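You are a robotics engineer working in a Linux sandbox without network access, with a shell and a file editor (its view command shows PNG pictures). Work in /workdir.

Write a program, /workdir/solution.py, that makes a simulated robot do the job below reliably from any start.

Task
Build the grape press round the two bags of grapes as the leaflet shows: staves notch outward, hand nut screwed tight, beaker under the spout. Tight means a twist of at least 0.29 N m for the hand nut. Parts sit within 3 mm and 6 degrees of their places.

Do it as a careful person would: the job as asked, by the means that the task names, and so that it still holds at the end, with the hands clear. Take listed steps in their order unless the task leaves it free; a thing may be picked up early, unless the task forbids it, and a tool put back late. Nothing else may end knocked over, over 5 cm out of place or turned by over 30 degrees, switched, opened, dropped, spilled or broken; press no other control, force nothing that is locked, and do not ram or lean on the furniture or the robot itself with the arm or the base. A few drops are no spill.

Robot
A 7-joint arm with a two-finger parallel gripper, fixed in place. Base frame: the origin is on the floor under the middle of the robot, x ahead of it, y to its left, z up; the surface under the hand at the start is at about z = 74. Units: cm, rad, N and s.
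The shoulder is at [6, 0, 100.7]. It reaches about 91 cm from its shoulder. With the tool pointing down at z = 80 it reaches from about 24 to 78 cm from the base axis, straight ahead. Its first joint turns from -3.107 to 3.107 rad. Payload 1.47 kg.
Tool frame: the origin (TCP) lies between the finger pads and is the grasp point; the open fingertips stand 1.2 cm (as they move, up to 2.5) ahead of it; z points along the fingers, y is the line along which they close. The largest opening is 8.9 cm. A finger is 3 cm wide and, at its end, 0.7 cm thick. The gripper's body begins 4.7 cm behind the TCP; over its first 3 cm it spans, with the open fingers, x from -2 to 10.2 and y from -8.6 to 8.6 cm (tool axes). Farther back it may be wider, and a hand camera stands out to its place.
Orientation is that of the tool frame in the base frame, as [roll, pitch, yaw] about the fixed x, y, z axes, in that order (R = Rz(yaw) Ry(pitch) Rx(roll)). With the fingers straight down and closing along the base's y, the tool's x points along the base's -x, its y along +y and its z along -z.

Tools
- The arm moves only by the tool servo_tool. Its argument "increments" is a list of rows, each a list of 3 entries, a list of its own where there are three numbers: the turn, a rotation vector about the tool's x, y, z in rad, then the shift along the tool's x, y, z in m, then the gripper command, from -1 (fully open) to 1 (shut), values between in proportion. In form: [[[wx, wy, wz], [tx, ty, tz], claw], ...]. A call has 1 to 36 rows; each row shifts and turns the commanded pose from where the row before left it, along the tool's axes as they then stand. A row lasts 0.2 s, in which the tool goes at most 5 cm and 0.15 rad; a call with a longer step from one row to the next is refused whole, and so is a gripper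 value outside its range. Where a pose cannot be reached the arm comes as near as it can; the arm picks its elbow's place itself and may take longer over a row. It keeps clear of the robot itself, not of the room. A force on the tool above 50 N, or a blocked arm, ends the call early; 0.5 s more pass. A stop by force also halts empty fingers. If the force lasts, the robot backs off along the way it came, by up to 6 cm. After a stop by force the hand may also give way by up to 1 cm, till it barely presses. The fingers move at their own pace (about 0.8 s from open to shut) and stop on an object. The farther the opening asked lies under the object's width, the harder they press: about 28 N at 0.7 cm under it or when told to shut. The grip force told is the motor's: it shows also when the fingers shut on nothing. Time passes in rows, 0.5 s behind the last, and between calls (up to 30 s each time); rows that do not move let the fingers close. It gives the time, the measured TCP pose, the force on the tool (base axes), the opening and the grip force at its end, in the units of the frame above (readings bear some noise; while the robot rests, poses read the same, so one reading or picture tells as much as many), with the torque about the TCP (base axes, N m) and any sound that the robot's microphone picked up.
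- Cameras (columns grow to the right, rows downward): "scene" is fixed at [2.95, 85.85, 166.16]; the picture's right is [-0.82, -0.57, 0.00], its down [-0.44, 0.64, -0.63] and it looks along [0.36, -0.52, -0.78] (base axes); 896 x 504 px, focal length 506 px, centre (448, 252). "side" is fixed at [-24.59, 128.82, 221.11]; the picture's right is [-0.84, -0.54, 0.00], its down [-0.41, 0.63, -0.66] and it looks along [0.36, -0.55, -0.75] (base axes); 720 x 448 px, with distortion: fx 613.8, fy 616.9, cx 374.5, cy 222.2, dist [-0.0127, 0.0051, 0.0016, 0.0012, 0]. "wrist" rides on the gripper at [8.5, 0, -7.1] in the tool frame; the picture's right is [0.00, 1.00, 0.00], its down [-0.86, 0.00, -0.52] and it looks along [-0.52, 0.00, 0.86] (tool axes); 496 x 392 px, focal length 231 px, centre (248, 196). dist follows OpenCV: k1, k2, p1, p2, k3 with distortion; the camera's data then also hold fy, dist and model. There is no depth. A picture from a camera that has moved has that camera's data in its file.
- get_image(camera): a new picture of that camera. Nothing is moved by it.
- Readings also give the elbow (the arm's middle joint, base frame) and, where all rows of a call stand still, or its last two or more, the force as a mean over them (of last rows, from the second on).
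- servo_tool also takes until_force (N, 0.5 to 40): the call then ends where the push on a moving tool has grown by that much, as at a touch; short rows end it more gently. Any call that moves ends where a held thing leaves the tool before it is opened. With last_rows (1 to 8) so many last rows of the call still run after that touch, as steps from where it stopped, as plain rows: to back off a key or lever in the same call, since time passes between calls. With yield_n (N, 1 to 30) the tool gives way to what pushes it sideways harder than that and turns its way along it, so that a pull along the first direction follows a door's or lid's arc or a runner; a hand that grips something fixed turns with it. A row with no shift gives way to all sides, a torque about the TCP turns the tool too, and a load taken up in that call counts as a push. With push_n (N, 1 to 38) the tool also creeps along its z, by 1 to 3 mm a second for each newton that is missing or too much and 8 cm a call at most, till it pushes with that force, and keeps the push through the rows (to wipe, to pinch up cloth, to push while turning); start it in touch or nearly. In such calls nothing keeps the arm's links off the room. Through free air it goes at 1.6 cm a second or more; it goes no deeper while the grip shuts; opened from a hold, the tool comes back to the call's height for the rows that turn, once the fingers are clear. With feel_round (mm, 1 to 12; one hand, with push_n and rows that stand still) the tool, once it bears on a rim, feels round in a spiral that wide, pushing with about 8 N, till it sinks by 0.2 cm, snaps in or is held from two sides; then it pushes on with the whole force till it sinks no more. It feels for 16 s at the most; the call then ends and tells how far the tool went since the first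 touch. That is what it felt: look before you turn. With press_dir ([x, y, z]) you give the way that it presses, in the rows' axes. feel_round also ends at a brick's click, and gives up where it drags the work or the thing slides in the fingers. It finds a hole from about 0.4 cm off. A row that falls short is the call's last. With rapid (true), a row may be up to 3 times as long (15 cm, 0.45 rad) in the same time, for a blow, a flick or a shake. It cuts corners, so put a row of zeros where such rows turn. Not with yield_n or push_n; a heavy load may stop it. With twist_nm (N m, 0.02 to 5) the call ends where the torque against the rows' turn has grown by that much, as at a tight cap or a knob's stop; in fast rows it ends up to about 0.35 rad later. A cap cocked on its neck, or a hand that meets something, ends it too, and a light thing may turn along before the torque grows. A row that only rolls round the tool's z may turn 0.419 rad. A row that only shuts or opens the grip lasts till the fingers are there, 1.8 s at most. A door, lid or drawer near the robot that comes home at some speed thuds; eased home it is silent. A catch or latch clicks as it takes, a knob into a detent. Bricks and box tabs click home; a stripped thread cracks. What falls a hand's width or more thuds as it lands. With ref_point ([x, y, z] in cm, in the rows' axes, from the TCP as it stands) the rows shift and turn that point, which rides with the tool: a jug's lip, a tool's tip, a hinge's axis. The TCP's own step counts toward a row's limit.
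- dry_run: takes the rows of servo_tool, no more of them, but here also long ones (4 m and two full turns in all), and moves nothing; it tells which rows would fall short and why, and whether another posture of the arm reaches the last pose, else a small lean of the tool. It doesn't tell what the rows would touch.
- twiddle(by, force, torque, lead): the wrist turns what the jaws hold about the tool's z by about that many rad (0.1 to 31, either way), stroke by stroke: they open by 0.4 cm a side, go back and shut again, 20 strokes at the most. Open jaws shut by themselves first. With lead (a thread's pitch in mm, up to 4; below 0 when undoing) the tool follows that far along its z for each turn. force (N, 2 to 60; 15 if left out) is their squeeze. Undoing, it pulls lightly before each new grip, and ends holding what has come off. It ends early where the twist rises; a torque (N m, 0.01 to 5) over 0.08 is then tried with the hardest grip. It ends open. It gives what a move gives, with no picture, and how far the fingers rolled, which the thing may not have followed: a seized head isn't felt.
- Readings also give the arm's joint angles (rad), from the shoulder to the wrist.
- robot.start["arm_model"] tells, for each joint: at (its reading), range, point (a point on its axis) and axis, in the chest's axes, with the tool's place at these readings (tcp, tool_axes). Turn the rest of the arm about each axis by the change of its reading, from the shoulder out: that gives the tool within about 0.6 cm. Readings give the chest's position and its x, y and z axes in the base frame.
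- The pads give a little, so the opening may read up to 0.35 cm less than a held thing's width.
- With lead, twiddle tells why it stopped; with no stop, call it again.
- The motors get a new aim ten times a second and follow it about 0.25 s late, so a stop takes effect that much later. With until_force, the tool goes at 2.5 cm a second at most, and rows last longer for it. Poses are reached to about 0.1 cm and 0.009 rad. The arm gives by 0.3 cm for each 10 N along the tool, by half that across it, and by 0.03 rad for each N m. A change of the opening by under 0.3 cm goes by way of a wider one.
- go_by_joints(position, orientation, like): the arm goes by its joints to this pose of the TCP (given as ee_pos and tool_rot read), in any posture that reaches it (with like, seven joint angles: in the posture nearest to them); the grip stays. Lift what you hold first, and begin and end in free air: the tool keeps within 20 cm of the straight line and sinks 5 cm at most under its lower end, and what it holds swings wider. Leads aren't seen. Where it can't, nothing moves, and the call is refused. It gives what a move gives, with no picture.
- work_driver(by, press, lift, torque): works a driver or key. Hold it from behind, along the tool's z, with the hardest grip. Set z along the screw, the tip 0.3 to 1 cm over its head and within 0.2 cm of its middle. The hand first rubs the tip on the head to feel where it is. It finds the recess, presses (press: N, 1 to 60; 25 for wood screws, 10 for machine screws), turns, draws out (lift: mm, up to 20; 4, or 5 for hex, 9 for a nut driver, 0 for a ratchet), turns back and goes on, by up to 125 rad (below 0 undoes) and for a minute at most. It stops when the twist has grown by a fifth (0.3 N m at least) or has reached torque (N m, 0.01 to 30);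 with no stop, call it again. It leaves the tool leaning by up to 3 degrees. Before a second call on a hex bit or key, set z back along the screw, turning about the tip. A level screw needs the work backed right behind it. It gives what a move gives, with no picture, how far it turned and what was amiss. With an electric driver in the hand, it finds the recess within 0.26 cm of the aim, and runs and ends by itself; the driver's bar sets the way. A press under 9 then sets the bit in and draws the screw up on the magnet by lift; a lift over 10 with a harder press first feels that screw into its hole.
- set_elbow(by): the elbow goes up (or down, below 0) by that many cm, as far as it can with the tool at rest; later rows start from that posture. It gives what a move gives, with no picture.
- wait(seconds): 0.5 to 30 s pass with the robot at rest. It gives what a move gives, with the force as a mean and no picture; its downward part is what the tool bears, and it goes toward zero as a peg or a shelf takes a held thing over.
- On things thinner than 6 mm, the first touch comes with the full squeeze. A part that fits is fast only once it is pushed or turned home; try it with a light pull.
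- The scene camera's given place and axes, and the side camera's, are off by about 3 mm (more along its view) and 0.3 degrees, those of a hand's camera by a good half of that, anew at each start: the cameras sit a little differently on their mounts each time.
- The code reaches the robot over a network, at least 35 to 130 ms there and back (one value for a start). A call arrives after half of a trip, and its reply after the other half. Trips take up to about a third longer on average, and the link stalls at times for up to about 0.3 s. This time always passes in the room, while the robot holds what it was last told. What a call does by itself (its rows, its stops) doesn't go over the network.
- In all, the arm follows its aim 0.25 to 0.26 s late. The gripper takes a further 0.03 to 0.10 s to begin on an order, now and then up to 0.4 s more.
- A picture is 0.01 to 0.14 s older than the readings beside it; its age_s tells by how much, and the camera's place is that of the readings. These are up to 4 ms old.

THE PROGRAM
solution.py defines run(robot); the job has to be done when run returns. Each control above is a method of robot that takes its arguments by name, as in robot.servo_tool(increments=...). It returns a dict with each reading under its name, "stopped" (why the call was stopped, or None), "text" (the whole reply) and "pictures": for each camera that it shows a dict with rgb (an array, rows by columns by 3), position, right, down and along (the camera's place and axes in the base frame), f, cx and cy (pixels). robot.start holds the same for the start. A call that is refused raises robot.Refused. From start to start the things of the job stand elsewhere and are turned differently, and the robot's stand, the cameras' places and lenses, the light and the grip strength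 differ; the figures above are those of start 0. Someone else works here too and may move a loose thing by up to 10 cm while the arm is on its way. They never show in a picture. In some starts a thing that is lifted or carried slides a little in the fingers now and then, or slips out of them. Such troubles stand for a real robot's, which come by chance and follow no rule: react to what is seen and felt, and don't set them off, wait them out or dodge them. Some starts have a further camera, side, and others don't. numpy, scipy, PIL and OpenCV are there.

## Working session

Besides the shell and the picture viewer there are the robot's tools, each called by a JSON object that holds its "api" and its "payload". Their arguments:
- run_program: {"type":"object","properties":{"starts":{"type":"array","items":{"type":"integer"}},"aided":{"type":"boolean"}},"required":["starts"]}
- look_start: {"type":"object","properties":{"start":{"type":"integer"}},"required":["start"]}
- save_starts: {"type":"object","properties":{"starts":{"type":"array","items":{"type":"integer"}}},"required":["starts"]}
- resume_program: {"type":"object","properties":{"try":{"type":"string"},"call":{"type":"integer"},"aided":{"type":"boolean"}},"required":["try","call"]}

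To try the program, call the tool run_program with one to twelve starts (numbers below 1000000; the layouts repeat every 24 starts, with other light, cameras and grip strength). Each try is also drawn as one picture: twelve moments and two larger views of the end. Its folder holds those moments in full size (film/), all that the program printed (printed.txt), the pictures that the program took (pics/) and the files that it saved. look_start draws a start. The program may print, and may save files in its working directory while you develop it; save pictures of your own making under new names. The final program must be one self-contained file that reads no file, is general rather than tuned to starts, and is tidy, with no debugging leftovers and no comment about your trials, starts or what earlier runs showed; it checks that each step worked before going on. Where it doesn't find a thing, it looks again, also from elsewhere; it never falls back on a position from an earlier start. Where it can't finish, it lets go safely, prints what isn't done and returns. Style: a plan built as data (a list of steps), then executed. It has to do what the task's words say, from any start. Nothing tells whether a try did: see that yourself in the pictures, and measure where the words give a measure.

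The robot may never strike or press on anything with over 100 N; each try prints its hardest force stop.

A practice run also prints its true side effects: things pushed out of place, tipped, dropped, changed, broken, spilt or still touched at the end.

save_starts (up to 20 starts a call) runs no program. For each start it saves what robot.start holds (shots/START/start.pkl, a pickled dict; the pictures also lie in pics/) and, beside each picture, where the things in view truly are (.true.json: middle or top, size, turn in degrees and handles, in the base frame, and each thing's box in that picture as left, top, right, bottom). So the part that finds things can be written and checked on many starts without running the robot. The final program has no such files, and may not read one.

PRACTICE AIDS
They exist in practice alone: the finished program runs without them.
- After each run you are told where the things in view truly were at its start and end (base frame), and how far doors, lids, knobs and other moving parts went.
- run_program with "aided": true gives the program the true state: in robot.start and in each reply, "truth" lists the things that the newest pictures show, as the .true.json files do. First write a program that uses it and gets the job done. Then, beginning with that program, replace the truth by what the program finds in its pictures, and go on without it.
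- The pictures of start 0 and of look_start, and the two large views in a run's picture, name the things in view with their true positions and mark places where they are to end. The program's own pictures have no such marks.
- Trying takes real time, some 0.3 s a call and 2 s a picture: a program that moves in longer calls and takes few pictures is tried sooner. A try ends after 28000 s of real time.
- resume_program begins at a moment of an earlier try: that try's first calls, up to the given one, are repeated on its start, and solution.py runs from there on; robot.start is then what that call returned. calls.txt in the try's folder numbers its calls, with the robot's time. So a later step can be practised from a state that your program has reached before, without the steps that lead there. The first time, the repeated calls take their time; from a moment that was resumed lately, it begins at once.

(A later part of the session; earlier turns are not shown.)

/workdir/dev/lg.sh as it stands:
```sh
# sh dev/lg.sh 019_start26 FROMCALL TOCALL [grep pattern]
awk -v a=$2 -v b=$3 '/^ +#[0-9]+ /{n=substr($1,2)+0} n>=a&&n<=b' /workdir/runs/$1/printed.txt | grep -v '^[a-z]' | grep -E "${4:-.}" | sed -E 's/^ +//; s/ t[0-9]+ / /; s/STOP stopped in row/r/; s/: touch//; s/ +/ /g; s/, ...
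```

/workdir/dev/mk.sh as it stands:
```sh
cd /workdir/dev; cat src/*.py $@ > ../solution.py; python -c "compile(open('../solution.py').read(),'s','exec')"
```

```bash
cd /workdir/dev; sh lg.sh 036_start152 586 640 | cut -c1-170 | head -90
```

```text
#586 servo5 u14 T[-0.03 -2.75 22.58] u4,9v y-90.1 F[-0.8 0.6 0.1] o6.45 
== half plate 2 /3 (call 586)
#587 go_by T[-0.01 -2.79 25.50] u2,9v y-90.1 F[0.5 0.2 0.9] o6.45 
#588 go_by T[-3.02 -4.17 26.59] u245,163v y123.2 F[0.1 0. 0.5] o6.45 
#589 go_by T[-3.01 -4.15 25.13] u245,163v y123.2 F[ 0.7 -0.3 -0.8] o6.45 
p159 #591 go_by T[0.80 -4.04 28.03] u-381,47v y12.0 F[-0.3 -0.1 0. ] o6.45 
p160 examine half plate: [0.02 -2.58 13.02] u5,-20 y-179.9 trust 0.74 lead 0 moved [0.14 0.02] each [0.67 0.81]
grip half plate w 6.16 [0.04 -1.25 16.58] u-5,20v y90.1 tip [-0. -1.4 1.42] cost 2.25 way [[-1.5, 0.0, 6.0], [-0.0, -0.0, 4.5], [0.0, -0.0, 3.9]]
#593 servo3 T[0.76 -4.04 28.04] u-379,40v y11.7 F[-0.1 0.1 -0.5] o6.74 
#594 go_by T[0.04 -1.33 22.45] u-6,15v y90.4 F[ 0.2 -0.6 0.1] o6.74 
#595 go_by T[0.04 -1.29 21.11] u-6,16v y90.2 F[-0.6 -0.7 -0.5] o6.74 
p161 #597 servo9 u6 T[-0.02 -1.31 18.19] u-6,16v y90.2 F[-0.9 0.1 0.6] o6.74 r 8 
!! Trouble stopped in row 8: the force on the tool changed by as much as was asked
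== half plate 2 /4 (call 597)
#598 servo6 u14 T[0.12 -1.23 20.99] u-6,18v y90.1 F[-0.6 0.8 0.8] o6.74 
#599 go_by T[0.12 -1.23 22.46] u-6,16v y90.1 F[0.6 0.3 0.2] o6.74 
#600 go_by T[-2.98 -4.29 25.17] u246,162v y123.4 F[-0.5 -0.4 -0.1] o6.74 
p162 #602 go_by T[0.85 -4.22 28.07] u-381,48v y11.8 F[-0.4 1.5 -0.1] o6.74 
p163 examine half plate: [-0.04 -2.60 12.93] u11,-7 y-179.9 trust 0.73 lead 0 moved [0.11 0.01] each [0.72 0.71]
grip half plate w 6.16 [-0.01 -1.23 16.48] u-11,7v y-89.9 tip [-0. -1.4 1.42] cost 2.25 way [[-1.5, 0.0, 6.0], [-0.0, -0.0, 4.5], [0.0, -0.0, 3.9]]
#604 servo3 T[0.83 -4.22 28.05] u-380,49v y12.0 F[-0.3 0.7 -0.2] o6.74 
#605 go_by T[0.09 -1.19 25.51] u-9,5v y-89.8 F[ 0.2 1.1 -0.1] o6.74 
#606 go_by T[0.02 -1.25 20.97] u-9,3v y-89.9 F[0.4 0.1 0.3] o6.74 
p164 #608 servo9 u6 T[0.06 -1.27 16.68] u-9,5v y-89.9 F[0. 0.2 0.1] o6.74 
#609 servo3 T[0.01 -1.25 16.71] u-4,9v y-89.6 F[-0.7 0.2 0.6] o6.2 
#610 servo8 u14 L[0.08 -2.63 16.85] u2,-5 y-179.6 F[-0.4 0.3 -0.2] o6.2 
#611 servo2 u14 L[0.04 -2.56 17.43] u2,-7 y-179.6 F[ 0.4 -0.3 -0.2] o6.2 
#612 servo5 u14 L[0.17 -4.10 18.79] u2,-7 y-179.6 F[-0.3 -0.4 -0.3] o6.2 
p165 held: change [-0.029, 0.008, 0.37, -0.004, 0.027, 0.003] 0.6797593483789589 [0.15 -4.13 18.46] u5,20 y-179.7
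put half plate [0.00 -2.60 13.00] u0,0 y180.0
#614 go_by L[0.06 -4.14 19.00] u2,3 y179.8 F[ 0.2 -0.3 -0.5] o6.2 
p166 held: change [0.003, 0.002, 0.007, 0.001, -0.006, 0.001] 0.684759200112545 [0.06 -4.12 18.98] u1,-3 y179.7
#616 servo5 u6 L[-0.03 -2.59 17.50] u1,-3 y179.7 F[-0.9 -0.9 0.4] o6.2 
#617 servo2 u6 L[-0.02 -2.55 16.87] u1,-3 y179.7 F[-0.1 0.8 0. ] o6.2 
p167 held: change [-0.0, -0.002, -0.007, -0.001, -0.004, -0.001] 0.7260805485307372 [-0.02 -2.54 16.87] u2,-7 y179.8
#619 servo1 u10 L[-0.00 -2.59 16.76] u-2,2 y179.8 F[-0.2 0. 0.2] o6.2 
#620 servo31 u8 L[0.02 -2.47 13.08] u0,2 y179.8 F[-0.1 -1.5 0.6] o6.2 r 30 
#621 servo3 T[0.06 -1.29 17.09] u4,17v y-90.0 F[-0.4 -0.6 0.2] o6.2 
#622 servo3 T[0.06 -1.29 17.08] u4,17v y-90.1 F[-1.5 -0.1 -0.2] o6.45 
#623 servo8 u14 T[0.04 -1.28 21.03] u4,17v y-90.0 F[-0.7 -0.2 1.1] o6.45 
#624 servo2 u14 T[0.04 -1.35 21.64] u4,19v y-90.0 F[-0.1 -0.7 -0.3] o6.45 
#625 servo5 u14 T[-0.03 -2.71 22.99] u4,19v y-90.0 F[-0.2 -0.6 -0.2] o6.45 
== half plate 2 /5 (call 625)
#626 go_by T[-0.01 -2.75 25.51] u4,19v y-90.1 F[-0.2 0.1 -0.4] o6.45 
#627 go_by T[-3.03 -4.12 26.56] u244,158v y123.3 F[-0.5 0. -0.2] o6.45 
#628 go_by T[-3.01 -4.14 25.33] u245,159v y123.4 F[ 0.8 -0.7 0.4] o6.45 
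p168 #630 go_by T[0.74 -4.08 28.20] u-378,48v y11.7 F[ 0.3 0.1 -0.3] o6.45 
p169 examine half plate: [0.06 -2.61 13.04] u3,-13 y179.9 trust 0.74 lead 0 moved [0.15 0.02] each [0.65 0.82]
== block 1 /1 (call 631)
#632 go_by T[13.33 -14.34 12.56] u-1,3v y-155.5 F[0. 0.1 0.3] o6.45 
p170 #634 go_by T[13.98 -14.05 12.54] u0,-1v y24.5 F[-0.4 0.3 -1.1] o6.45 
p171 examine block: [13.72 -14.22 0.00] u-0,-0 y103.4 trust 0.76 lead 10 moved [0.02 0. ] each [0.71 0.8 ]
grip block w 7.8 [13.72 -14.22 2.72] u0,0v y-166.6 tip [0. 0. 1.] cost 0.62 way [[0.0, 0.0, 4.0]]
#636 servo3 T[13.99 -14.05 12.54] u0,-1v y24.5 F[-0.5 0.3 0.6] o8.87 
#637 go_by T[14.00 -14.09 13.70] u0,-1v y24.6 F[-0.3 -0.5 -0.2] o8.87 
#638 go_by T[13.74 -14.20 13.75] u2,2v y-166.6 F[-0.4 0.8 0.6] o8.87 
#639 go_by T[13.70 -14.19 7.17] u2,-1v y-166.7 F[ 0.7 -0.3 -1.2] o8.87 
p172 
```

```bash
cd /workdir/dev; sh mk.sh; cp ../solution.py final_candidate3.py; md5sum ../solution.py; tail -8 ../solution.py; grep -c "harness\|pickle" ../solution.py
```

```text
fa3e3b694d9de6fb726327d41e63958f  ../solution.py


def run(robot):
    worker = Worker(robot, [copy(step) for step in PLAN])
    worker.build()
    worker.leave()
    undone = [step.title for step in worker.plan if not worker.done(step)]
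    print("Not done: " + ", ".join(undone) if undone else "The press is built and the hand nut is tight.")
0
```

{"api": "run_program", "payload": {"starts": [180,181,182,183,184,185,186,187,188,189,190,191]}}

```text
start 180: the program ran to its end; ended at 1305 s after 718 calls; force stops 0; side effects: none; picture: runs/037_start180/film.png
truly, at the start (base frame, cm): juice beaker middle [26.8, -16.4, 76.3], turned -46.0 degrees; bag of grapes middle [59.6, -19.5, 78.0], turned 53.0 degrees; half round plate middle [51.6, 4.0, 76.4], turned 171.0 degrees; press block middle [63.5, -6.8, 75.1], turned 83.0 degrees; bag of grapes middle [33.7, -28.2, 76.9], turned 144.0 degrees; half round plate middle [49.8, -14.6, 76.4], turned -88.0 degrees; press block middle [40.2, -18.0, 76.2], turned -106.0 degrees; basket stave middle [34.5, 62.8, 79.7], turned -106.0 degrees; basket stave middle [32.7, 56.9, 79.7], turned -106.0 degrees; basket stave middle [30.9, 51.0, 79.7], turned -106.0 degrees; basket stave middle [29.2, 45.0, 79.7], turned -106.0 degrees; basket stave middle [40.4, 61.1, 79.7], turned -106.0 degrees; basket stave middle [38.6, 55.1, 79.7], turned -106.0 degrees; basket stave middle [36.9, 49.2, 79.7], turned -106.0 degrees; basket stave middle [35.1, 43.3, 79.7], turned -106.0 degrees; basket hoop middle [56.4, 55.6, 75.9], turned -61.0 degrees
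truly, at the end (base frame, cm): juice beaker middle [46.4, 11.4, 77.5], turned -87.0 degrees; bag of grapes middle [43.9, 22.8, 84.1], turned -90.0 degrees; half round plate middle [49.4, 22.8, 88.3], turned -90.0 degrees; press block middle [46.5, 21.1, 90.7], turned 180.0 degrees; bag of grapes middle [49.2, 22.6, 84.1], turned -92.0 degrees; half round plate middle [43.7, 22.8, 88.3], turned 90.0 degrees; press block middle [46.5, 24.7, 90.7], turned 0.0 degrees; basket stave middle [42.6, 26.7, 85.8], turned -135.0 degrees; basket stave middle [50.3, 26.7, 85.8], turned 135.0 degrees; basket stave middle [50.4, 19.0, 85.8], turned 45.0 degrees; basket stave middle [42.6, 19.0, 85.8], turned -45.0 degrees; basket stave middle [46.5, 28.3, 85.8], turned -180.0 degrees; basket stave middle [52.0, 22.8, 85.8], turned 90.0 degrees; basket stave middle [46.5, 17.4, 85.8], turned 0.0 degrees; basket stave middle [41.0, 22.8, 85.8], turned -90.0 degrees; basket hoop middle [46.5, 22.8, 89.2], turned -90.0 degrees
bag 1: the part slipped out of the fingers
bag 1: the bag has moved
bag 1: the bag is not where it was
The press is built and the hand nut is tight.

start 181: the program ran to its end; ended at 1138 s after 647 calls; force stops 0; side effects: none; picture: runs/037_start181/film.png
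truly, at the start (base frame, cm): juice beaker middle [37.4, -24.2, 76.9], turned 94.0 degrees; bag of grapes middle [59.4, -6.9, 78.0], turned 94.0 degrees; half round plate middle [32.5, 5.2, 75.9], turned -111.0 degrees; press block middle [43.9, 0.5, 76.2], turned 65.0 degrees; bag of grapes middle [37.5, -12.9, 78.0], turned 56.0 degrees; half round plate middle [69.6, -6.1, 75.3], turned -22.0 degrees; press block middle [63.0, 7.7, 75.7], turned 86.0 degrees; basket stave middle [39.5, 63.8, 79.7], turned -103.0 degrees; basket stave middle [38.1, 57.7, 79.7], turned -103.0 degrees; basket stave middle [36.8, 51.7, 79.7], turned -103.0 degrees; basket stave middle [35.4, 45.6, 79.7], turned -103.0 degrees; basket stave middle [45.6, 62.4, 79.7], turned -103.0 degrees; basket stave middle [44.2, 56.3, 79.7], turned -103.0 degrees; basket stave middle [42.8, 50.3, 79.7], turned -103.0 degrees; basket stave middle [41.4, 44.2, 79.7], turned -103.0 degrees; basket hoop middle [55.4, 47.5, 75.9], turned -121.0 degrees
truly, at the end (base frame, cm): juice beaker middle [51.3, 11.4, 77.5], turned -120.0 degrees; bag of grapes middle [54.2, 22.9, 84.1], turned -91.0 degrees; half round plate middle [54.4, 22.9, 88.3], turned -90.0 degrees; press block middle [51.6, 24.6, 90.7], turned 180.0 degrees; bag of grapes middle [48.8, 22.9, 84.1], turned 91.0 degrees; half round plate middle [48.6, 22.7, 88.3], turned 90.0 degrees; press block middle [51.5, 21.1, 90.7], turned -180.0 degrees; basket stave middle [47.7, 26.7, 85.8], turned -135.0 degrees; basket stave middle [55.3, 26.7, 85.8], turned 135.0 degrees; basket stave middle [55.4, 19.0, 85.8], turned 45.0 degrees; basket stave middle [47.6, 19.0, 85.8], turned -45.0 degrees; basket stave middle [51.5, 28.3, 85.8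], turned -180.0 degrees; basket stave middle [57.0, 22.8, 85.8], turned 90.0 degrees; basket stave middle [51.5, 17.4, 85.8], turned 0.0 degrees; basket stave middle [46.1, 22.8, 85.8], turned -90.0 degrees; basket hoop middle [51.6, 22.8, 89.2], turned -90.0 degrees
washer: the part slipped out of the fingers
The press is built and the hand nut is tight.

start 182: the program ran to its end; ended at 1260 s after 721 calls; force stops 0; side effects: none; picture: runs/037_start182/film.png
truly, at the start (base frame, cm): juice beaker middle [48.6, -4.2, 77.4], turned -84.0 degrees; bag of grapes middle [34.7, -8.5, 78.0], turned 3.0 degrees; half round plate middle [52.7, -16.7, 75.3], turned -43.0 degrees; press block middle [41.8, 11.9, 76.2], turned -114.0 degrees; bag of grapes middle [57.9, 1.5, 78.0], turned 131.0 degrees; half round plate middle [69.4, -2.0, 75.3], turned -70.0 degrees; press block middle [63.6, 20.8, 75.1], turned 87.0 degrees; basket stave middle [38.1, 67.8, 79.7], turned -88.0 degrees; basket stave middle [38.3, 61.6, 79.7], turned -88.0 degrees; basket stave middle [38.4, 55.4, 79.7], turned -88.0 degrees; basket stave middle [38.6, 49.2, 79.7], turned -88.0 degrees; basket stave middle [44.3, 67.9, 79.7], turned -88.0 degrees; basket stave middle [44.5, 61.7, 79.7], turned -88.0 degrees; basket stave middle [44.6, 55.5, 79.7], turned -88.0 degrees; basket stave middle [44.8, 49.4, 79.7], turned -88.0 degrees; basket hoop middle [64.6, 61.7, 75.9], turned 27.0 degrees
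truly, at the end (base frame, cm): juice beaker middle [51.6, 21.6, 77.5], turned -155.0 degrees; bag of grapes middle [48.8, 32.9, 84.1], turned 92.0 degrees; half round plate middle [48.8, 32.8, 88.3], turned 91.0 degrees; press block middle [51.5, 34.8, 90.7], turned 0.0 degrees; bag of grapes middle [54.3, 32.8, 84.1], turned -90.0 degrees; half round plate middle [54.3, 32.8, 88.3], turned -90.0 degrees; press block middle [51.5, 31.1, 90.7], turned 180.0 degrees; basket stave middle [47.6, 36.7, 85.8], turned -135.0 degrees; basket stave middle [55.3, 36.7, 85.8], turned 135.0 degrees; basket stave middle [55.3, 29.0, 85.8], turned 45.0 degrees; basket stave middle [47.7, 29.0, 85.8], turned -45.0 degrees; basket stave middle [51.5, 38.3, 85.8], turned 180.0 degrees; basket stave middle [56.9, 32.8, 85.8], turned 90.0 degrees; basket stave middle [51.5, 27.4, 85.8], turned 0.0 degrees; basket stave middle [46.1, 32.8, 85.8], turned -90.0 degrees; basket hoop middle [51.5, 32.8, 89.2], turned 90.0 degrees
stave 3: the part slipped out of the fingers
block 2: the part slipped out of the fingers
The press is built and the hand nut is tight.

start 183: the program ran to its end; ended at 1233 s after 692 calls; force stops 0; side effects: none; picture: runs/037_start183/film.png
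truly, at the start (base frame, cm): juice beaker middle [27.8, -24.0, 76.3], turned -54.0 degrees; bag of grapes middle [58.7, -40.1, 76.9], turned -122.0 degrees; half round plate middle [36.0, -47.3, 76.4], turned -135.0 degrees; press block middle [41.9, -14.9, 75.1], turned -11.0 degrees; bag of grapes middle [38.0, -54.6, 78.0], turned 62.0 degrees; half round plate middle [22.1, -50.5, 76.4], turned 42.0 degrees; press block middle [13.3, -58.0, 75.1], turned 73.0 degrees; basket stave middle [68.7, 6.8, 79.7], turned -138.0 degrees; basket stave middle [64.1, 2.6, 79.7], turned -138.0 degrees; basket stave middle [59.4, -1.5, 79.7], turned -138.0 degrees; basket stave middle [54.8, -5.6, 79.7], turned -138.0 degrees; basket stave middle [72.8, 2.1, 79.7], turned -138.0 degrees; basket stave middle [68.2, -2.0, 79.7], turned -138.0 degrees; basket stave middle [63.6, -6.1, 79.7], turned -138.0 degrees; basket stave middle [59.0, -10.3, 79.7], turned -138.0 degrees; basket hoop middle [79.8, -8.8, 75.9], turned 23.0 degrees
truly, at the end (base frame, cm): juice beaker middle [44.6, -35.4, 77.5], turned -133.0 degrees; bag of grapes middle [54.5, -29.3, 84.1], turned -133.0 degrees; half round plate middle [54.5, -29.3, 88.3], turned -135.0 degrees; press block middle [51.3, -28.6, 90.7], turned 135.0 degrees; bag of grapes middle [50.7, -25.6, 84.1], turned 45.0 degrees; half round plate middle [50.6, -25.4, 88.3], turned 45.0 degrees; press block middle [53.9, -26.1, 90.7], turned 135.0 degrees; basket stave middle [52.5, -21.9, 85.8], turned -180.0 degrees; basket stave middle [58.0, -27.4, 85.8], turned 90.0 degrees; basket stave middle [52.5, -32.8, 85.8], turned 0.0 degrees; basket stave middle [47.1, -27.4, 85.8], turned -90.0 degrees; basket stave middle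 [56.4, -23.5, 85.8], turned 135.0 degrees; basket stave middle [56.4, -31.2, 85.8], turned 45.0 degrees; basket stave middle [48.7, -31.2, 85.8], turned -45.0 degrees; basket stave middle [48.7, -23.5, 85.8], turned -135.0 degrees; basket hoop middle [52.6, -27.3, 89.2], turned 45.0 degrees
disc: the part slipped out of the fingers
washer: the fingers missed the washer
washer: the washer is not where it was
washer: there is no free way
The press is built and the hand nut is tight.

start 184: the program ran to its end; ended at 1226 s after 678 calls; force stops 2, the hardest at 50 N; side effects: pressed on the robot itself with the arm or base; picture: runs/037_start184/film.png
truly, at the start (base frame, cm): juice beaker middle [62.7, -3.8, 76.3], turned -78.0 degrees; bag of grapes middle [51.8, 12.8, 78.0], turned -29.0 degrees; half round plate middle [30.1, -13.4, 75.3], turned 162.0 degrees; press block middle [34.5, 6.9, 76.2], turned 35.0 degrees; bag of grapes middle [37.3, -6.0, 78.0], turned -176.0 degrees; half round plate middle [47.6, -5.4, 76.4], turned 85.0 degrees; press block middle [31.8, 31.0, 75.1], turned 74.0 degrees; basket stave middle [30.7, 71.8, 79.7], turned -87.0 degrees; basket stave middle [31.1, 65.6, 79.7], turned -87.0 degrees; basket stave middle [31.4, 59.4, 79.7], turned -87.0 degrees; basket stave middle [31.8, 53.2, 79.7], turned -87.0 degrees; basket stave middle [36.9, 72.1, 79.7], turned -87.0 degrees; basket stave middle [37.3, 65.9, 79.7], turned -87.0 degrees; basket stave middle [37.6, 59.7, 79.7], turned -87.0 degrees; basket stave middle [38.0, 53.6, 79.7], turned -87.0 degrees; basket hoop middle [46.4, 66.2, 75.9], turned -92.0 degrees
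truly, at the end (base frame, cm): juice beaker middle [46.5, 26.5, 77.5], turned -144.0 degrees; bag of grapes middle [49.2, 37.9, 84.1], turned -90.0 degrees; half round plate middle [43.7, 37.8, 88.3], turned 90.0 degrees; press block middle [46.5, 39.7, 90.7], turned 180.0 degrees; bag of grapes middle [43.8, 37.9, 84.1], turned 90.0 degrees; half round plate middle [49.2, 37.8, 88.3], turned -90.0 degrees; press block middle [46.5, 36.1, 90.7], turned 180.0 degrees; basket stave middle [42.6, 41.6, 85.8], turned -135.0 degrees; basket stave middle [50.4, 41.7, 85.8], turned 135.0 degrees; basket stave middle [50.4, 33.9, 85.8], turned 45.0 degrees; basket stave middle [42.6, 33.9, 85.8], turned -45.0 degrees; basket stave middle [46.5, 43.2, 85.8], turned 180.0 degrees; basket stave middle [51.9, 37.8, 85.8], turned 90.0 degrees; basket stave middle [46.5, 32.4, 85.8], turned 0.0 degrees; basket stave middle [41.0, 37.8, 85.8], turned -90.0 degrees; basket hoop middle [46.5, 37.9, 89.2], turned -90.0 degrees
half plate 2: the half plate has moved
half plate 2: the half plate is not where it was
half plate 2: the force on the tool passed its limit at 50 N (the readings are from after the stop) (forearm on the robot's body)
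half plate 2: the arm was blocked (forearm on the robot's body)
half plate 2: the arm was blocked (hand on something outside)
half plate 2: stopped in row 3: the arm was blocked (arm near the robot's body)
half plate 2: the force on the tool passed its limit at 50 N (the readings are from after the stop) (forearm on the robot's body)
half plate 2: the arm was blocked (forearm on the robot's body)
half plate 2: the arm was blocked (forearm on the robot's body)
half plate 2: the arm was blocked (forearm on the robot's body)
half plate 2: the arm was blocked (forearm on the robot's body)
half plate 2: the arm was blocked (forearm on the robot's body)
half plate 2: the arm was blocked (forearm on the robot's body)
The press is built and the hand nut is tight.

start 185: the program ran to its end; ended at 1779 s after 1038 calls; force stops 0; side effects: none; picture: runs/037_start185/film.png
truly, at the start (base frame, cm): juice beaker middle [42.8, -23.7, 77.4], turned -52.0 degrees; bag of grapes middle [67.6, -4.7, 78.0], turned 98.0 degrees; half round plate middle [55.4, -31.4, 75.3], turned -170.0 degrees; press block middle [59.8, -11.7, 76.2], turned 164.0 degrees; bag of grapes middle [56.8, 1.0, 76.7], turned -167.0 degrees; half round plate middle [75.6, -12.6, 75.3], turned -89.0 degrees; press block middle [50.0, -5.9, 76.2], turned 90.0 degrees; basket stave middle [46.2, 58.5, 79.7], turned -102.0 degrees; basket stave middle [44.9, 52.5, 79.7], turned -102.0 degrees; basket stave middle [43.7, 46.4, 79.7], turned -102.0 degrees; basket stave middle [42.4, 40.3, 79.7], turned -102.0 degrees; basket stave middle [52.3, 57.3, 79.7], turned -102.0 degrees; basket stave middle [51.0, 51.2, 79.7], turned -102.0 degrees; basket stave middle [49.7, 45.1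, 79.7], turned -102.0 degrees; basket stave middle [48.5, 39.1, 79.7], turned -102.0 degrees; basket hoop middle [64.7, 55.8, 75.9], turned 165.0 degrees
truly, at the end (base frame, cm): juice beaker middle [56.5, 6.4, 77.5], turned 130.0 degrees; bag of grapes middle [59.3, 17.8, 84.1], turned -90.0 degrees; half round plate middle [53.8, 17.9, 88.3], turned 90.0 degrees; press block middle [56.5, 19.7, 90.7], turned -180.0 degrees; bag of grapes middle [53.8, 17.7, 84.1], turned -91.0 degrees; half round plate middle [59.4, 17.9, 88.3], turned -90.0 degrees; press block middle [56.5, 16.0, 90.7], turned 180.0 degrees; basket stave middle [52.7, 21.7, 85.8], turned -135.0 degrees; basket stave middle [60.4, 21.7, 85.8], turned 135.0 degrees; basket stave middle [60.3, 14.0, 85.8], turned 45.0 degrees; basket stave middle [52.6, 14.0, 85.8], turned -45.0 degrees; basket stave middle [56.5, 23.3, 85.8], turned 180.0 degrees; basket stave middle [61.9, 17.8, 85.8], turned 90.0 degrees; basket stave middle [56.5, 12.4, 85.8], turned 0.0 degrees; basket stave middle [51.0, 17.9, 85.8], turned -90.0 degrees; basket hoop middle [56.5, 17.9, 89.2], turned -90.0 degrees
beaker under the spout: the bag sits askew in the fingers
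beaker under the spout: the part slipped out of the fingers
bag 2: the bag has moved
bag 2: the bag is not where it was
bag 2: the part slipped out of the fingers
bag 2: the part slipped out of the fingers
bag 2: the bag sits askew in the fingers
bag 2: there is no free way
bag 2: the part slipped out of the fingers
stave 5: the part slipped out of the fingers
hoop: the part slipped out of the fingers
washer: the part slipped out of the fingers
The press is built and the hand nut is tight.

start 186: the program ran to its end; ended at 1113 s after 604 calls; force stops 0; side effects: none; picture: runs/037_start186/film.png
truly, at the start (base frame, cm): juice beaker middle [74.0, -21.5, 76.3], turned -175.0 degrees; bag of grapes middle [65.7, -8.0, 78.0], turned -90.0 degrees; half round plate middle [59.3, -4.7, 76.4], turned 77.0 degrees; press block middle [39.1, -14.1, 76.2], turned -100.0 degrees; bag of grapes middle [65.7, -20.4, 78.0], turned -90.0 degrees; half round plate middle [60.4, -31.5, 75.3], turned -167.0 degrees; press block middle [46.3, -13.2, 76.2], turned -77.0 degrees; basket stave middle [45.3, 55.3, 79.7], turned -99.0 degrees; basket stave middle [44.3, 49.2, 79.7], turned -99.0 degrees; basket stave middle [43.4, 43.1, 79.7], turned -99.0 degrees; basket stave middle [42.4, 37.0, 79.7], turned -99.0 degrees; basket stave middle [51.4, 54.4, 79.7], turned -99.0 degrees; basket stave middle [50.4, 48.3, 79.7], turned -99.0 degrees; basket stave middle [49.5, 42.1, 79.7], turned -99.0 degrees; basket stave middle [48.5, 36.0, 79.7], turned -99.0 degrees; basket hoop middle [64.3, 40.7, 75.9], turned 95.0 degrees
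truly, at the end (base frame, cm): juice beaker middle [56.5, 6.5, 77.5], turned -80.0 degrees; bag of grapes middle [59.2, 17.8, 84.1], turned -91.0 degrees; half round plate middle [59.2, 17.8, 88.3], turned -90.0 degrees; press block middle [56.6, 19.6, 90.7], turned 0.0 degrees; bag of grapes middle [53.8, 17.9, 84.1], turned 91.0 degrees; half round plate middle [53.7, 17.8, 88.3], turned 90.0 degrees; press block middle [56.5, 16.1, 90.7], turned 0.0 degrees; basket stave middle [52.7, 21.7, 85.8], turned -135.0 degrees; basket stave middle [60.4, 21.6, 85.8], turned 135.0 degrees; basket stave middle [60.4, 14.0, 85.8], turned 45.0 degrees; basket stave middle [52.6, 14.0, 85.8], turned -45.0 degrees; basket stave middle [56.5, 23.2, 85.8], turned -180.0 degrees; basket stave middle [62.0, 17.8, 85.8], turned 90.0 degrees; basket stave middle [56.5, 12.4, 85.8], turned 0.0 degrees; basket stave middle [51.1, 17.8, 85.8], turned -90.0 degrees; basket hoop middle [56.5, 17.8, 89.2], turned -90.0 degrees
The press is built and the hand nut is tight.

start 187: the program ran to its end; ended at 1204 s after 665 calls; force stops 0; side effects: none; picture: runs/037_start187/film.png
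truly, at the start (base frame, cm): juice beaker middle [36.0, -14.8, 76.3], turned 150.0 degrees; bag of grapes middle [73.7, -2.5, 76.9], turned -6.0 degrees; half round plate middle [59.7, 4.2, 76.4], turned 171.0 degrees; press block middle [40.9, 11.0, 75.1], turned -175.0 degrees; bag of grapes middle [65.0, -16.6, 78.0], turned -94.0 degrees; half round plate middle [58.4, -11.9, 76.4], turned -87.0 degrees; press block middle [46.6, -21.0, 75.1], turned -170.0 degrees; basket stave middle [40.4, 65.1, 79.7], turned -92.0 degrees; basket stave middle [40.2, 58.9, 79.7], turned -92.0 degrees; basket stave middle [40.0, 52.7, 79.7], turned -92.0 degrees; basket stave middle [39.9, 46.5, 79.7], turned -92.0 degrees; basket stave middle [46.6, 64.9, 79.7], turned -92.0 degrees; basket stave middle [46.4, 58.7, 79.7], turned -92.0 degrees; basket stave middle [46.2, 52.5, 79.7], turned -92.0 degrees; basket stave middle [46.1, 46.3, 79.7], turned -92.0 degrees; basket hoop middle [61.7, 54.7, 75.9], turned -38.0 degrees
truly, at the end (base frame, cm): juice beaker middle [56.4, 16.4, 77.5], turned 106.0 degrees; bag of grapes middle [59.2, 27.9, 84.1], turned -91.0 degrees; half round plate middle [59.3, 27.8, 88.3], turned -90.0 degrees; press block middle [56.5, 26.1, 90.7], turned 180.0 degrees; bag of grapes middle [53.9, 27.9, 84.1], turned 90.0 degrees; half round plate middle [53.7, 27.9, 88.3], turned 90.0 degrees; press block middle [56.5, 29.7, 90.7], turned 0.0 degrees; basket stave middle [52.6, 31.7, 85.8], turned -135.0 degrees; basket stave middle [60.3, 31.7, 85.8], turned 135.0 degrees; basket stave middle [60.3, 24.0, 85.8], turned 45.0 degrees; basket stave middle [52.7, 24.0, 85.8], turned -45.0 degrees; basket stave middle [56.5, 33.2, 85.8],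 turned -180.0 degrees; basket stave middle [61.9, 27.8, 85.8], turned 90.0 degrees; basket stave middle [56.5, 22.4, 85.8], turned 0.0 degrees; basket stave middle [51.1, 27.8, 85.8], turned -90.0 degrees; basket hoop middle [56.5, 27.9, 89.2], turned 90.0 degrees
The press is built and the hand nut is tight.

start 188: the program ran to its end; ended at 1266 s after 710 calls; force stops 0; side effects: none; picture: runs/037_start188/film.png
truly, at the start (base frame, cm): juice beaker middle [22.6, -53.0, 76.3], turned 135.0 degrees; bag of grapes middle [42.7, -61.6, 76.9], turned 87.0 degrees; half round plate middle [48.4, -41.4, 76.4], turned -67.0 degrees; press block middle [12.6, -41.2, 75.1], turned -21.0 degrees; bag of grapes middle [38.2, -50.0, 78.0], turned 55.0 degrees; half round plate middle [27.0, -42.0, 76.4], turned 38.0 degrees; press block middle [41.1, -32.5, 76.2], turned -29.0 degrees; basket stave middle [73.5, 15.6, 79.7], turned -140.0 degrees; basket stave middle [68.7, 11.6, 79.7], turned -140.0 degrees; basket stave middle [64.0, 7.6, 79.7], turned -140.0 degrees; basket stave middle [59.3, 3.6, 79.7], turned -140.0 degrees; basket stave middle [77.5, 10.8, 79.7], turned -140.0 degrees; basket stave middle [72.7, 6.8, 79.7], turned -140.0 degrees; basket stave middle [68.0, 2.8, 79.7], turned -140.0 degrees; basket stave middle [63.3, -1.2, 79.7], turned -140.0 degrees; basket hoop middle [88.4, -0.9, 75.8], turned 17.0 degrees
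truly, at the end (base frame, cm): juice beaker middle [51.6, -28.4, 77.5], turned 97.0 degrees; bag of grapes middle [57.6, -18.6, 84.1], turned 47.0 degrees; half round plate middle [61.6, -22.3, 88.3], turned -135.0 degrees; press block middle [60.9, -18.9, 90.7], turned 135.0 degrees; bag of grapes middle [61.6, -22.2, 84.1], turned -134.0 degrees; half round plate middle [57.7, -18.4, 88.3], turned 45.0 degrees; press block middle [58.4, -21.5, 90.7], turned 135.0 degrees; basket stave middle [59.6, -14.9, 85.8], turned -180.0 degrees; basket stave middle [65.0, -20.3, 85.8], turned 90.0 degrees; basket stave middle [59.6, -25.8, 85.8], turned 0.0 degrees; basket stave middle [54.2, -20.3, 85.8], turned -90.0 degrees; basket stave middle [63.4, -16.4, 85.8], turned 135.0 degrees; basket stave middle [63.5, -24.2, 85.8], turned 45.0 degrees; basket stave middle [55.8, -24.1, 85.8], turned -45.0 degrees; basket stave middle [55.7, -16.4, 85.8], turned -135.0 degrees; basket hoop middle [59.7, -20.3, 89.2], turned 45.0 degrees
bag 1: the part slipped out of the fingers
block 2: the part slipped out of the fingers
The press is built and the hand nut is tight.

start 189: the program ran to its end; ended at 1257 s after 716 calls; force stops 0; side effects: none; picture: runs/037_start189/film.png
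truly, at the start (base frame, cm): juice beaker middle [47.7, -28.4, 76.8], turned 168.0 degrees; bag of grapes middle [84.7, -13.6, 76.9], turned -73.0 degrees; half round plate middle [68.2, -6.9, 76.4], turned -90.0 degrees; press block middle [57.9, -3.4, 76.2], turned 103.0 degrees; bag of grapes middle [61.5, -31.4, 76.9], turned 162.0 degrees; half round plate middle [68.3, -19.3, 76.4], turned -90.0 degrees; press block middle [75.8, -20.1, 76.2], turned -142.0 degrees; basket stave middle [51.9, 55.2, 79.7], turned -91.0 degrees; basket stave middle [51.8, 49.0, 79.7], turned -91.0 degrees; basket stave middle [51.7, 42.8, 79.7], turned -91.0 degrees; basket stave middle [51.5, 36.6, 79.7], turned -91.0 degrees; basket stave middle [58.1, 55.1, 79.7], turned -91.0 degrees; basket stave middle [58.0, 48.9, 79.7], turned -91.0 degrees; basket stave middle [57.9, 42.7, 79.7], turned -91.0 degrees; basket stave middle [57.7, 36.5, 79.7], turned -91.0 degrees; basket hoop middle [73.1, 50.2, 75.9], turned -82.0 degrees
truly, at the end (base frame, cm): juice beaker middle [66.5, 6.4, 77.5], turned -152.0 degrees; bag of grapes middle [69.1, 17.8, 84.1], turned -89.0 degrees; half round plate middle [69.3, 17.8, 88.3], turned -90.0 degrees; press block middle [66.5, 16.1, 90.7], turned 179.0 degrees; bag of grapes middle [63.9, 18.0, 84.1], turned 89.0 degrees; half round plate middle [63.8, 17.9, 88.3], turned 90.0 degrees; press block middle [66.5, 19.7, 90.7], turned 0.0 degrees; basket stave middle [62.6, 21.7, 85.8], turned -135.0 degrees; basket stave middle [70.3, 21.7, 85.8], turned 135.0 degrees; basket stave middle [70.3, 14.0, 85.8], turned 45.0 degrees; basket stave middle [62.7, 14.0, 85.8], turned -45.0 degrees; basket stave middle [66.5, 23.3, 85.8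], turned 180.0 degrees; basket stave middle [71.9, 17.8, 85.8], turned 90.0 degrees; basket stave middle [66.5, 12.4, 85.8], turned 0.0 degrees; basket stave middle [61.0, 17.8, 85.8], turned -90.0 degrees; basket hoop middle [66.4, 17.9, 89.2], turned -90.0 degrees
The press is built and the hand nut is tight.

start 190: the program ran to its end; ended at 1152 s after 654 calls; force stops 0; side effects: none; picture: runs/037_start190/film.png
truly, at the start (base frame, cm): juice beaker middle [28.8, -55.6, 77.4], turned -17.0 degrees; bag of grapes middle [28.9, -28.8, 78.0], turned -126.0 degrees; half round plate middle [32.9, -38.7, 76.4], turned -132.0 degrees; press block middle [31.9, -17.8, 75.1], turned 37.0 degrees; bag of grapes middle [13.0, -53.2, 77.1], turned -166.0 degrees; half round plate middle [24.6, -47.9, 76.4], turned -132.0 degrees; press block middle [43.3, -52.1, 75.1], turned 34.0 degrees; basket stave middle [65.8, 16.8, 79.7], turned -115.0 degrees; basket stave middle [63.1, 11.2, 79.7], turned -115.0 degrees; basket stave middle [60.4, 5.6, 79.7], turned -115.0 degrees; basket stave middle [57.8, 0.0, 79.7], turned -115.0 degrees; basket stave middle [71.4, 14.2, 79.7], turned -115.0 degrees; basket stave middle [68.7, 8.6, 79.7], turned -115.0 degrees; basket stave middle [66.0, 3.0, 79.7], turned -115.0 degrees; basket stave middle [63.4, -2.6, 79.7], turned -115.0 degrees; basket hoop middle [76.9, -4.0, 75.9], turned 46.0 degrees
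truly, at the end (base frame, cm): juice beaker middle [44.4, -28.4, 77.5], turned -65.0 degrees; bag of grapes middle [54.5, -22.2, 84.1], turned -133.0 degrees; half round plate middle [54.5, -22.3, 88.3], turned -135.0 degrees; press block middle [51.5, -21.5, 90.7], turned 135.0 degrees; bag of grapes middle [50.6, -18.5, 84.1], turned 44.0 degrees; half round plate middle [50.7, -18.4, 88.3], turned 45.0 degrees; press block middle [54.0, -18.9, 90.7], turned 135.0 degrees; basket stave middle [52.5, -14.9, 85.8], turned -180.0 degrees; basket stave middle [58.0, -20.3, 85.8], turned 90.0 degrees; basket stave middle [48.7, -24.2, 85.8], turned -45.0 degrees; basket stave middle [48.7, -16.4, 85.8], turned -135.0 degrees; basket stave middle [56.4, -16.5, 85.8], turned 135.0 degrees; basket stave middle [56.4, -24.2, 85.8], turned 45.0 degrees; basket stave middle [52.6, -25.7, 85.8], turned 0.0 degrees; basket stave middle [47.1, -20.3, 85.8], turned -90.0 degrees; basket hoop middle [52.6, -20.3, 89.2], turned -135.0 degrees
half plate 1: the fingers missed the half plate
half plate 1: the half plate is not where it was
The press is built and the hand nut is tight.

start 191: the program ran to its end; ended at 1148 s after 617 calls; force stops 0; side effects: none; picture: runs/037_start191/film.png
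truly, at the start (base frame, cm): juice beaker middle [29.2, -65.0, 76.3], turned -7.0 degrees; bag of grapes middle [48.9, -47.9, 78.0], turned 92.0 degrees; half round plate middle [40.0, -44.6, 76.4], turned -131.0 degrees; press block middle [36.9, -36.6, 76.2], turned -177.0 degrees; bag of grapes middle [40.2, -59.1, 78.0], turned 14.0 degrees; half round plate middle [29.8, -51.8, 76.4], turned -58.0 degrees; press block middle [10.2, -49.7, 75.1], turned -66.0 degrees; basket stave middle [76.2, 14.4, 79.7], turned -147.0 degrees; basket stave middle [71.0, 11.0, 79.7], turned -147.0 degrees; basket stave middle [65.7, 7.7, 79.7], turned -147.0 degrees; basket stave middle [60.5, 4.3, 79.7], turned -147.0 degrees; basket stave middle [79.5, 9.1, 79.7], turned -147.0 degrees; basket stave middle [74.3, 5.8, 79.7], turned -147.0 degrees; basket stave middle [69.1, 2.5, 79.7], turned -147.0 degrees; basket stave middle [63.8, -0.9, 79.7], turned -147.0 degrees; basket hoop middle [83.2, 0.1, 75.9], turned 34.0 degrees
truly, at the end (base frame, cm): juice beaker middle [48.0, -31.9, 77.5], turned -53.0 degrees; bag of grapes middle [58.1, -25.6, 84.1], turned -133.0 degrees; half round plate middle [58.1, -25.7, 88.3], turned -135.0 degrees; press block middle [54.8, -25.1, 90.7], turned -45.0 degrees; bag of grapes middle [54.1, -22.0, 84.1], turned 44.0 degrees; half round plate middle [54.2, -21.9, 88.3], turned 45.0 degrees; press block middle [57.4, -22.5, 90.7], turned 135.0 degrees; basket stave middle [56.1, -18.4, 85.8], turned -180.0 degrees; basket stave middle [61.5, -23.8, 85.8], turned 90.0 degrees; basket stave middle [56.1, -29.3, 85.8], turned 0.0 degrees; basket stave middle [50.6, -23.8, 85.8], turned -90.0 degrees; basket stave middle [59.9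, -20.0, 85.8], turned 135.0 degrees; basket stave middle [59.9, -27.7, 85.8], turned 45.0 degrees; basket stave middle [52.2, -27.7, 85.8], turned -45.0 degrees; basket stave middle [52.2, -20.0, 85.8], turned -135.0 degrees; basket hoop middle [56.1, -23.9, 89.2], turned 45.0 degrees
The press is built and the hand nut is tight.
```

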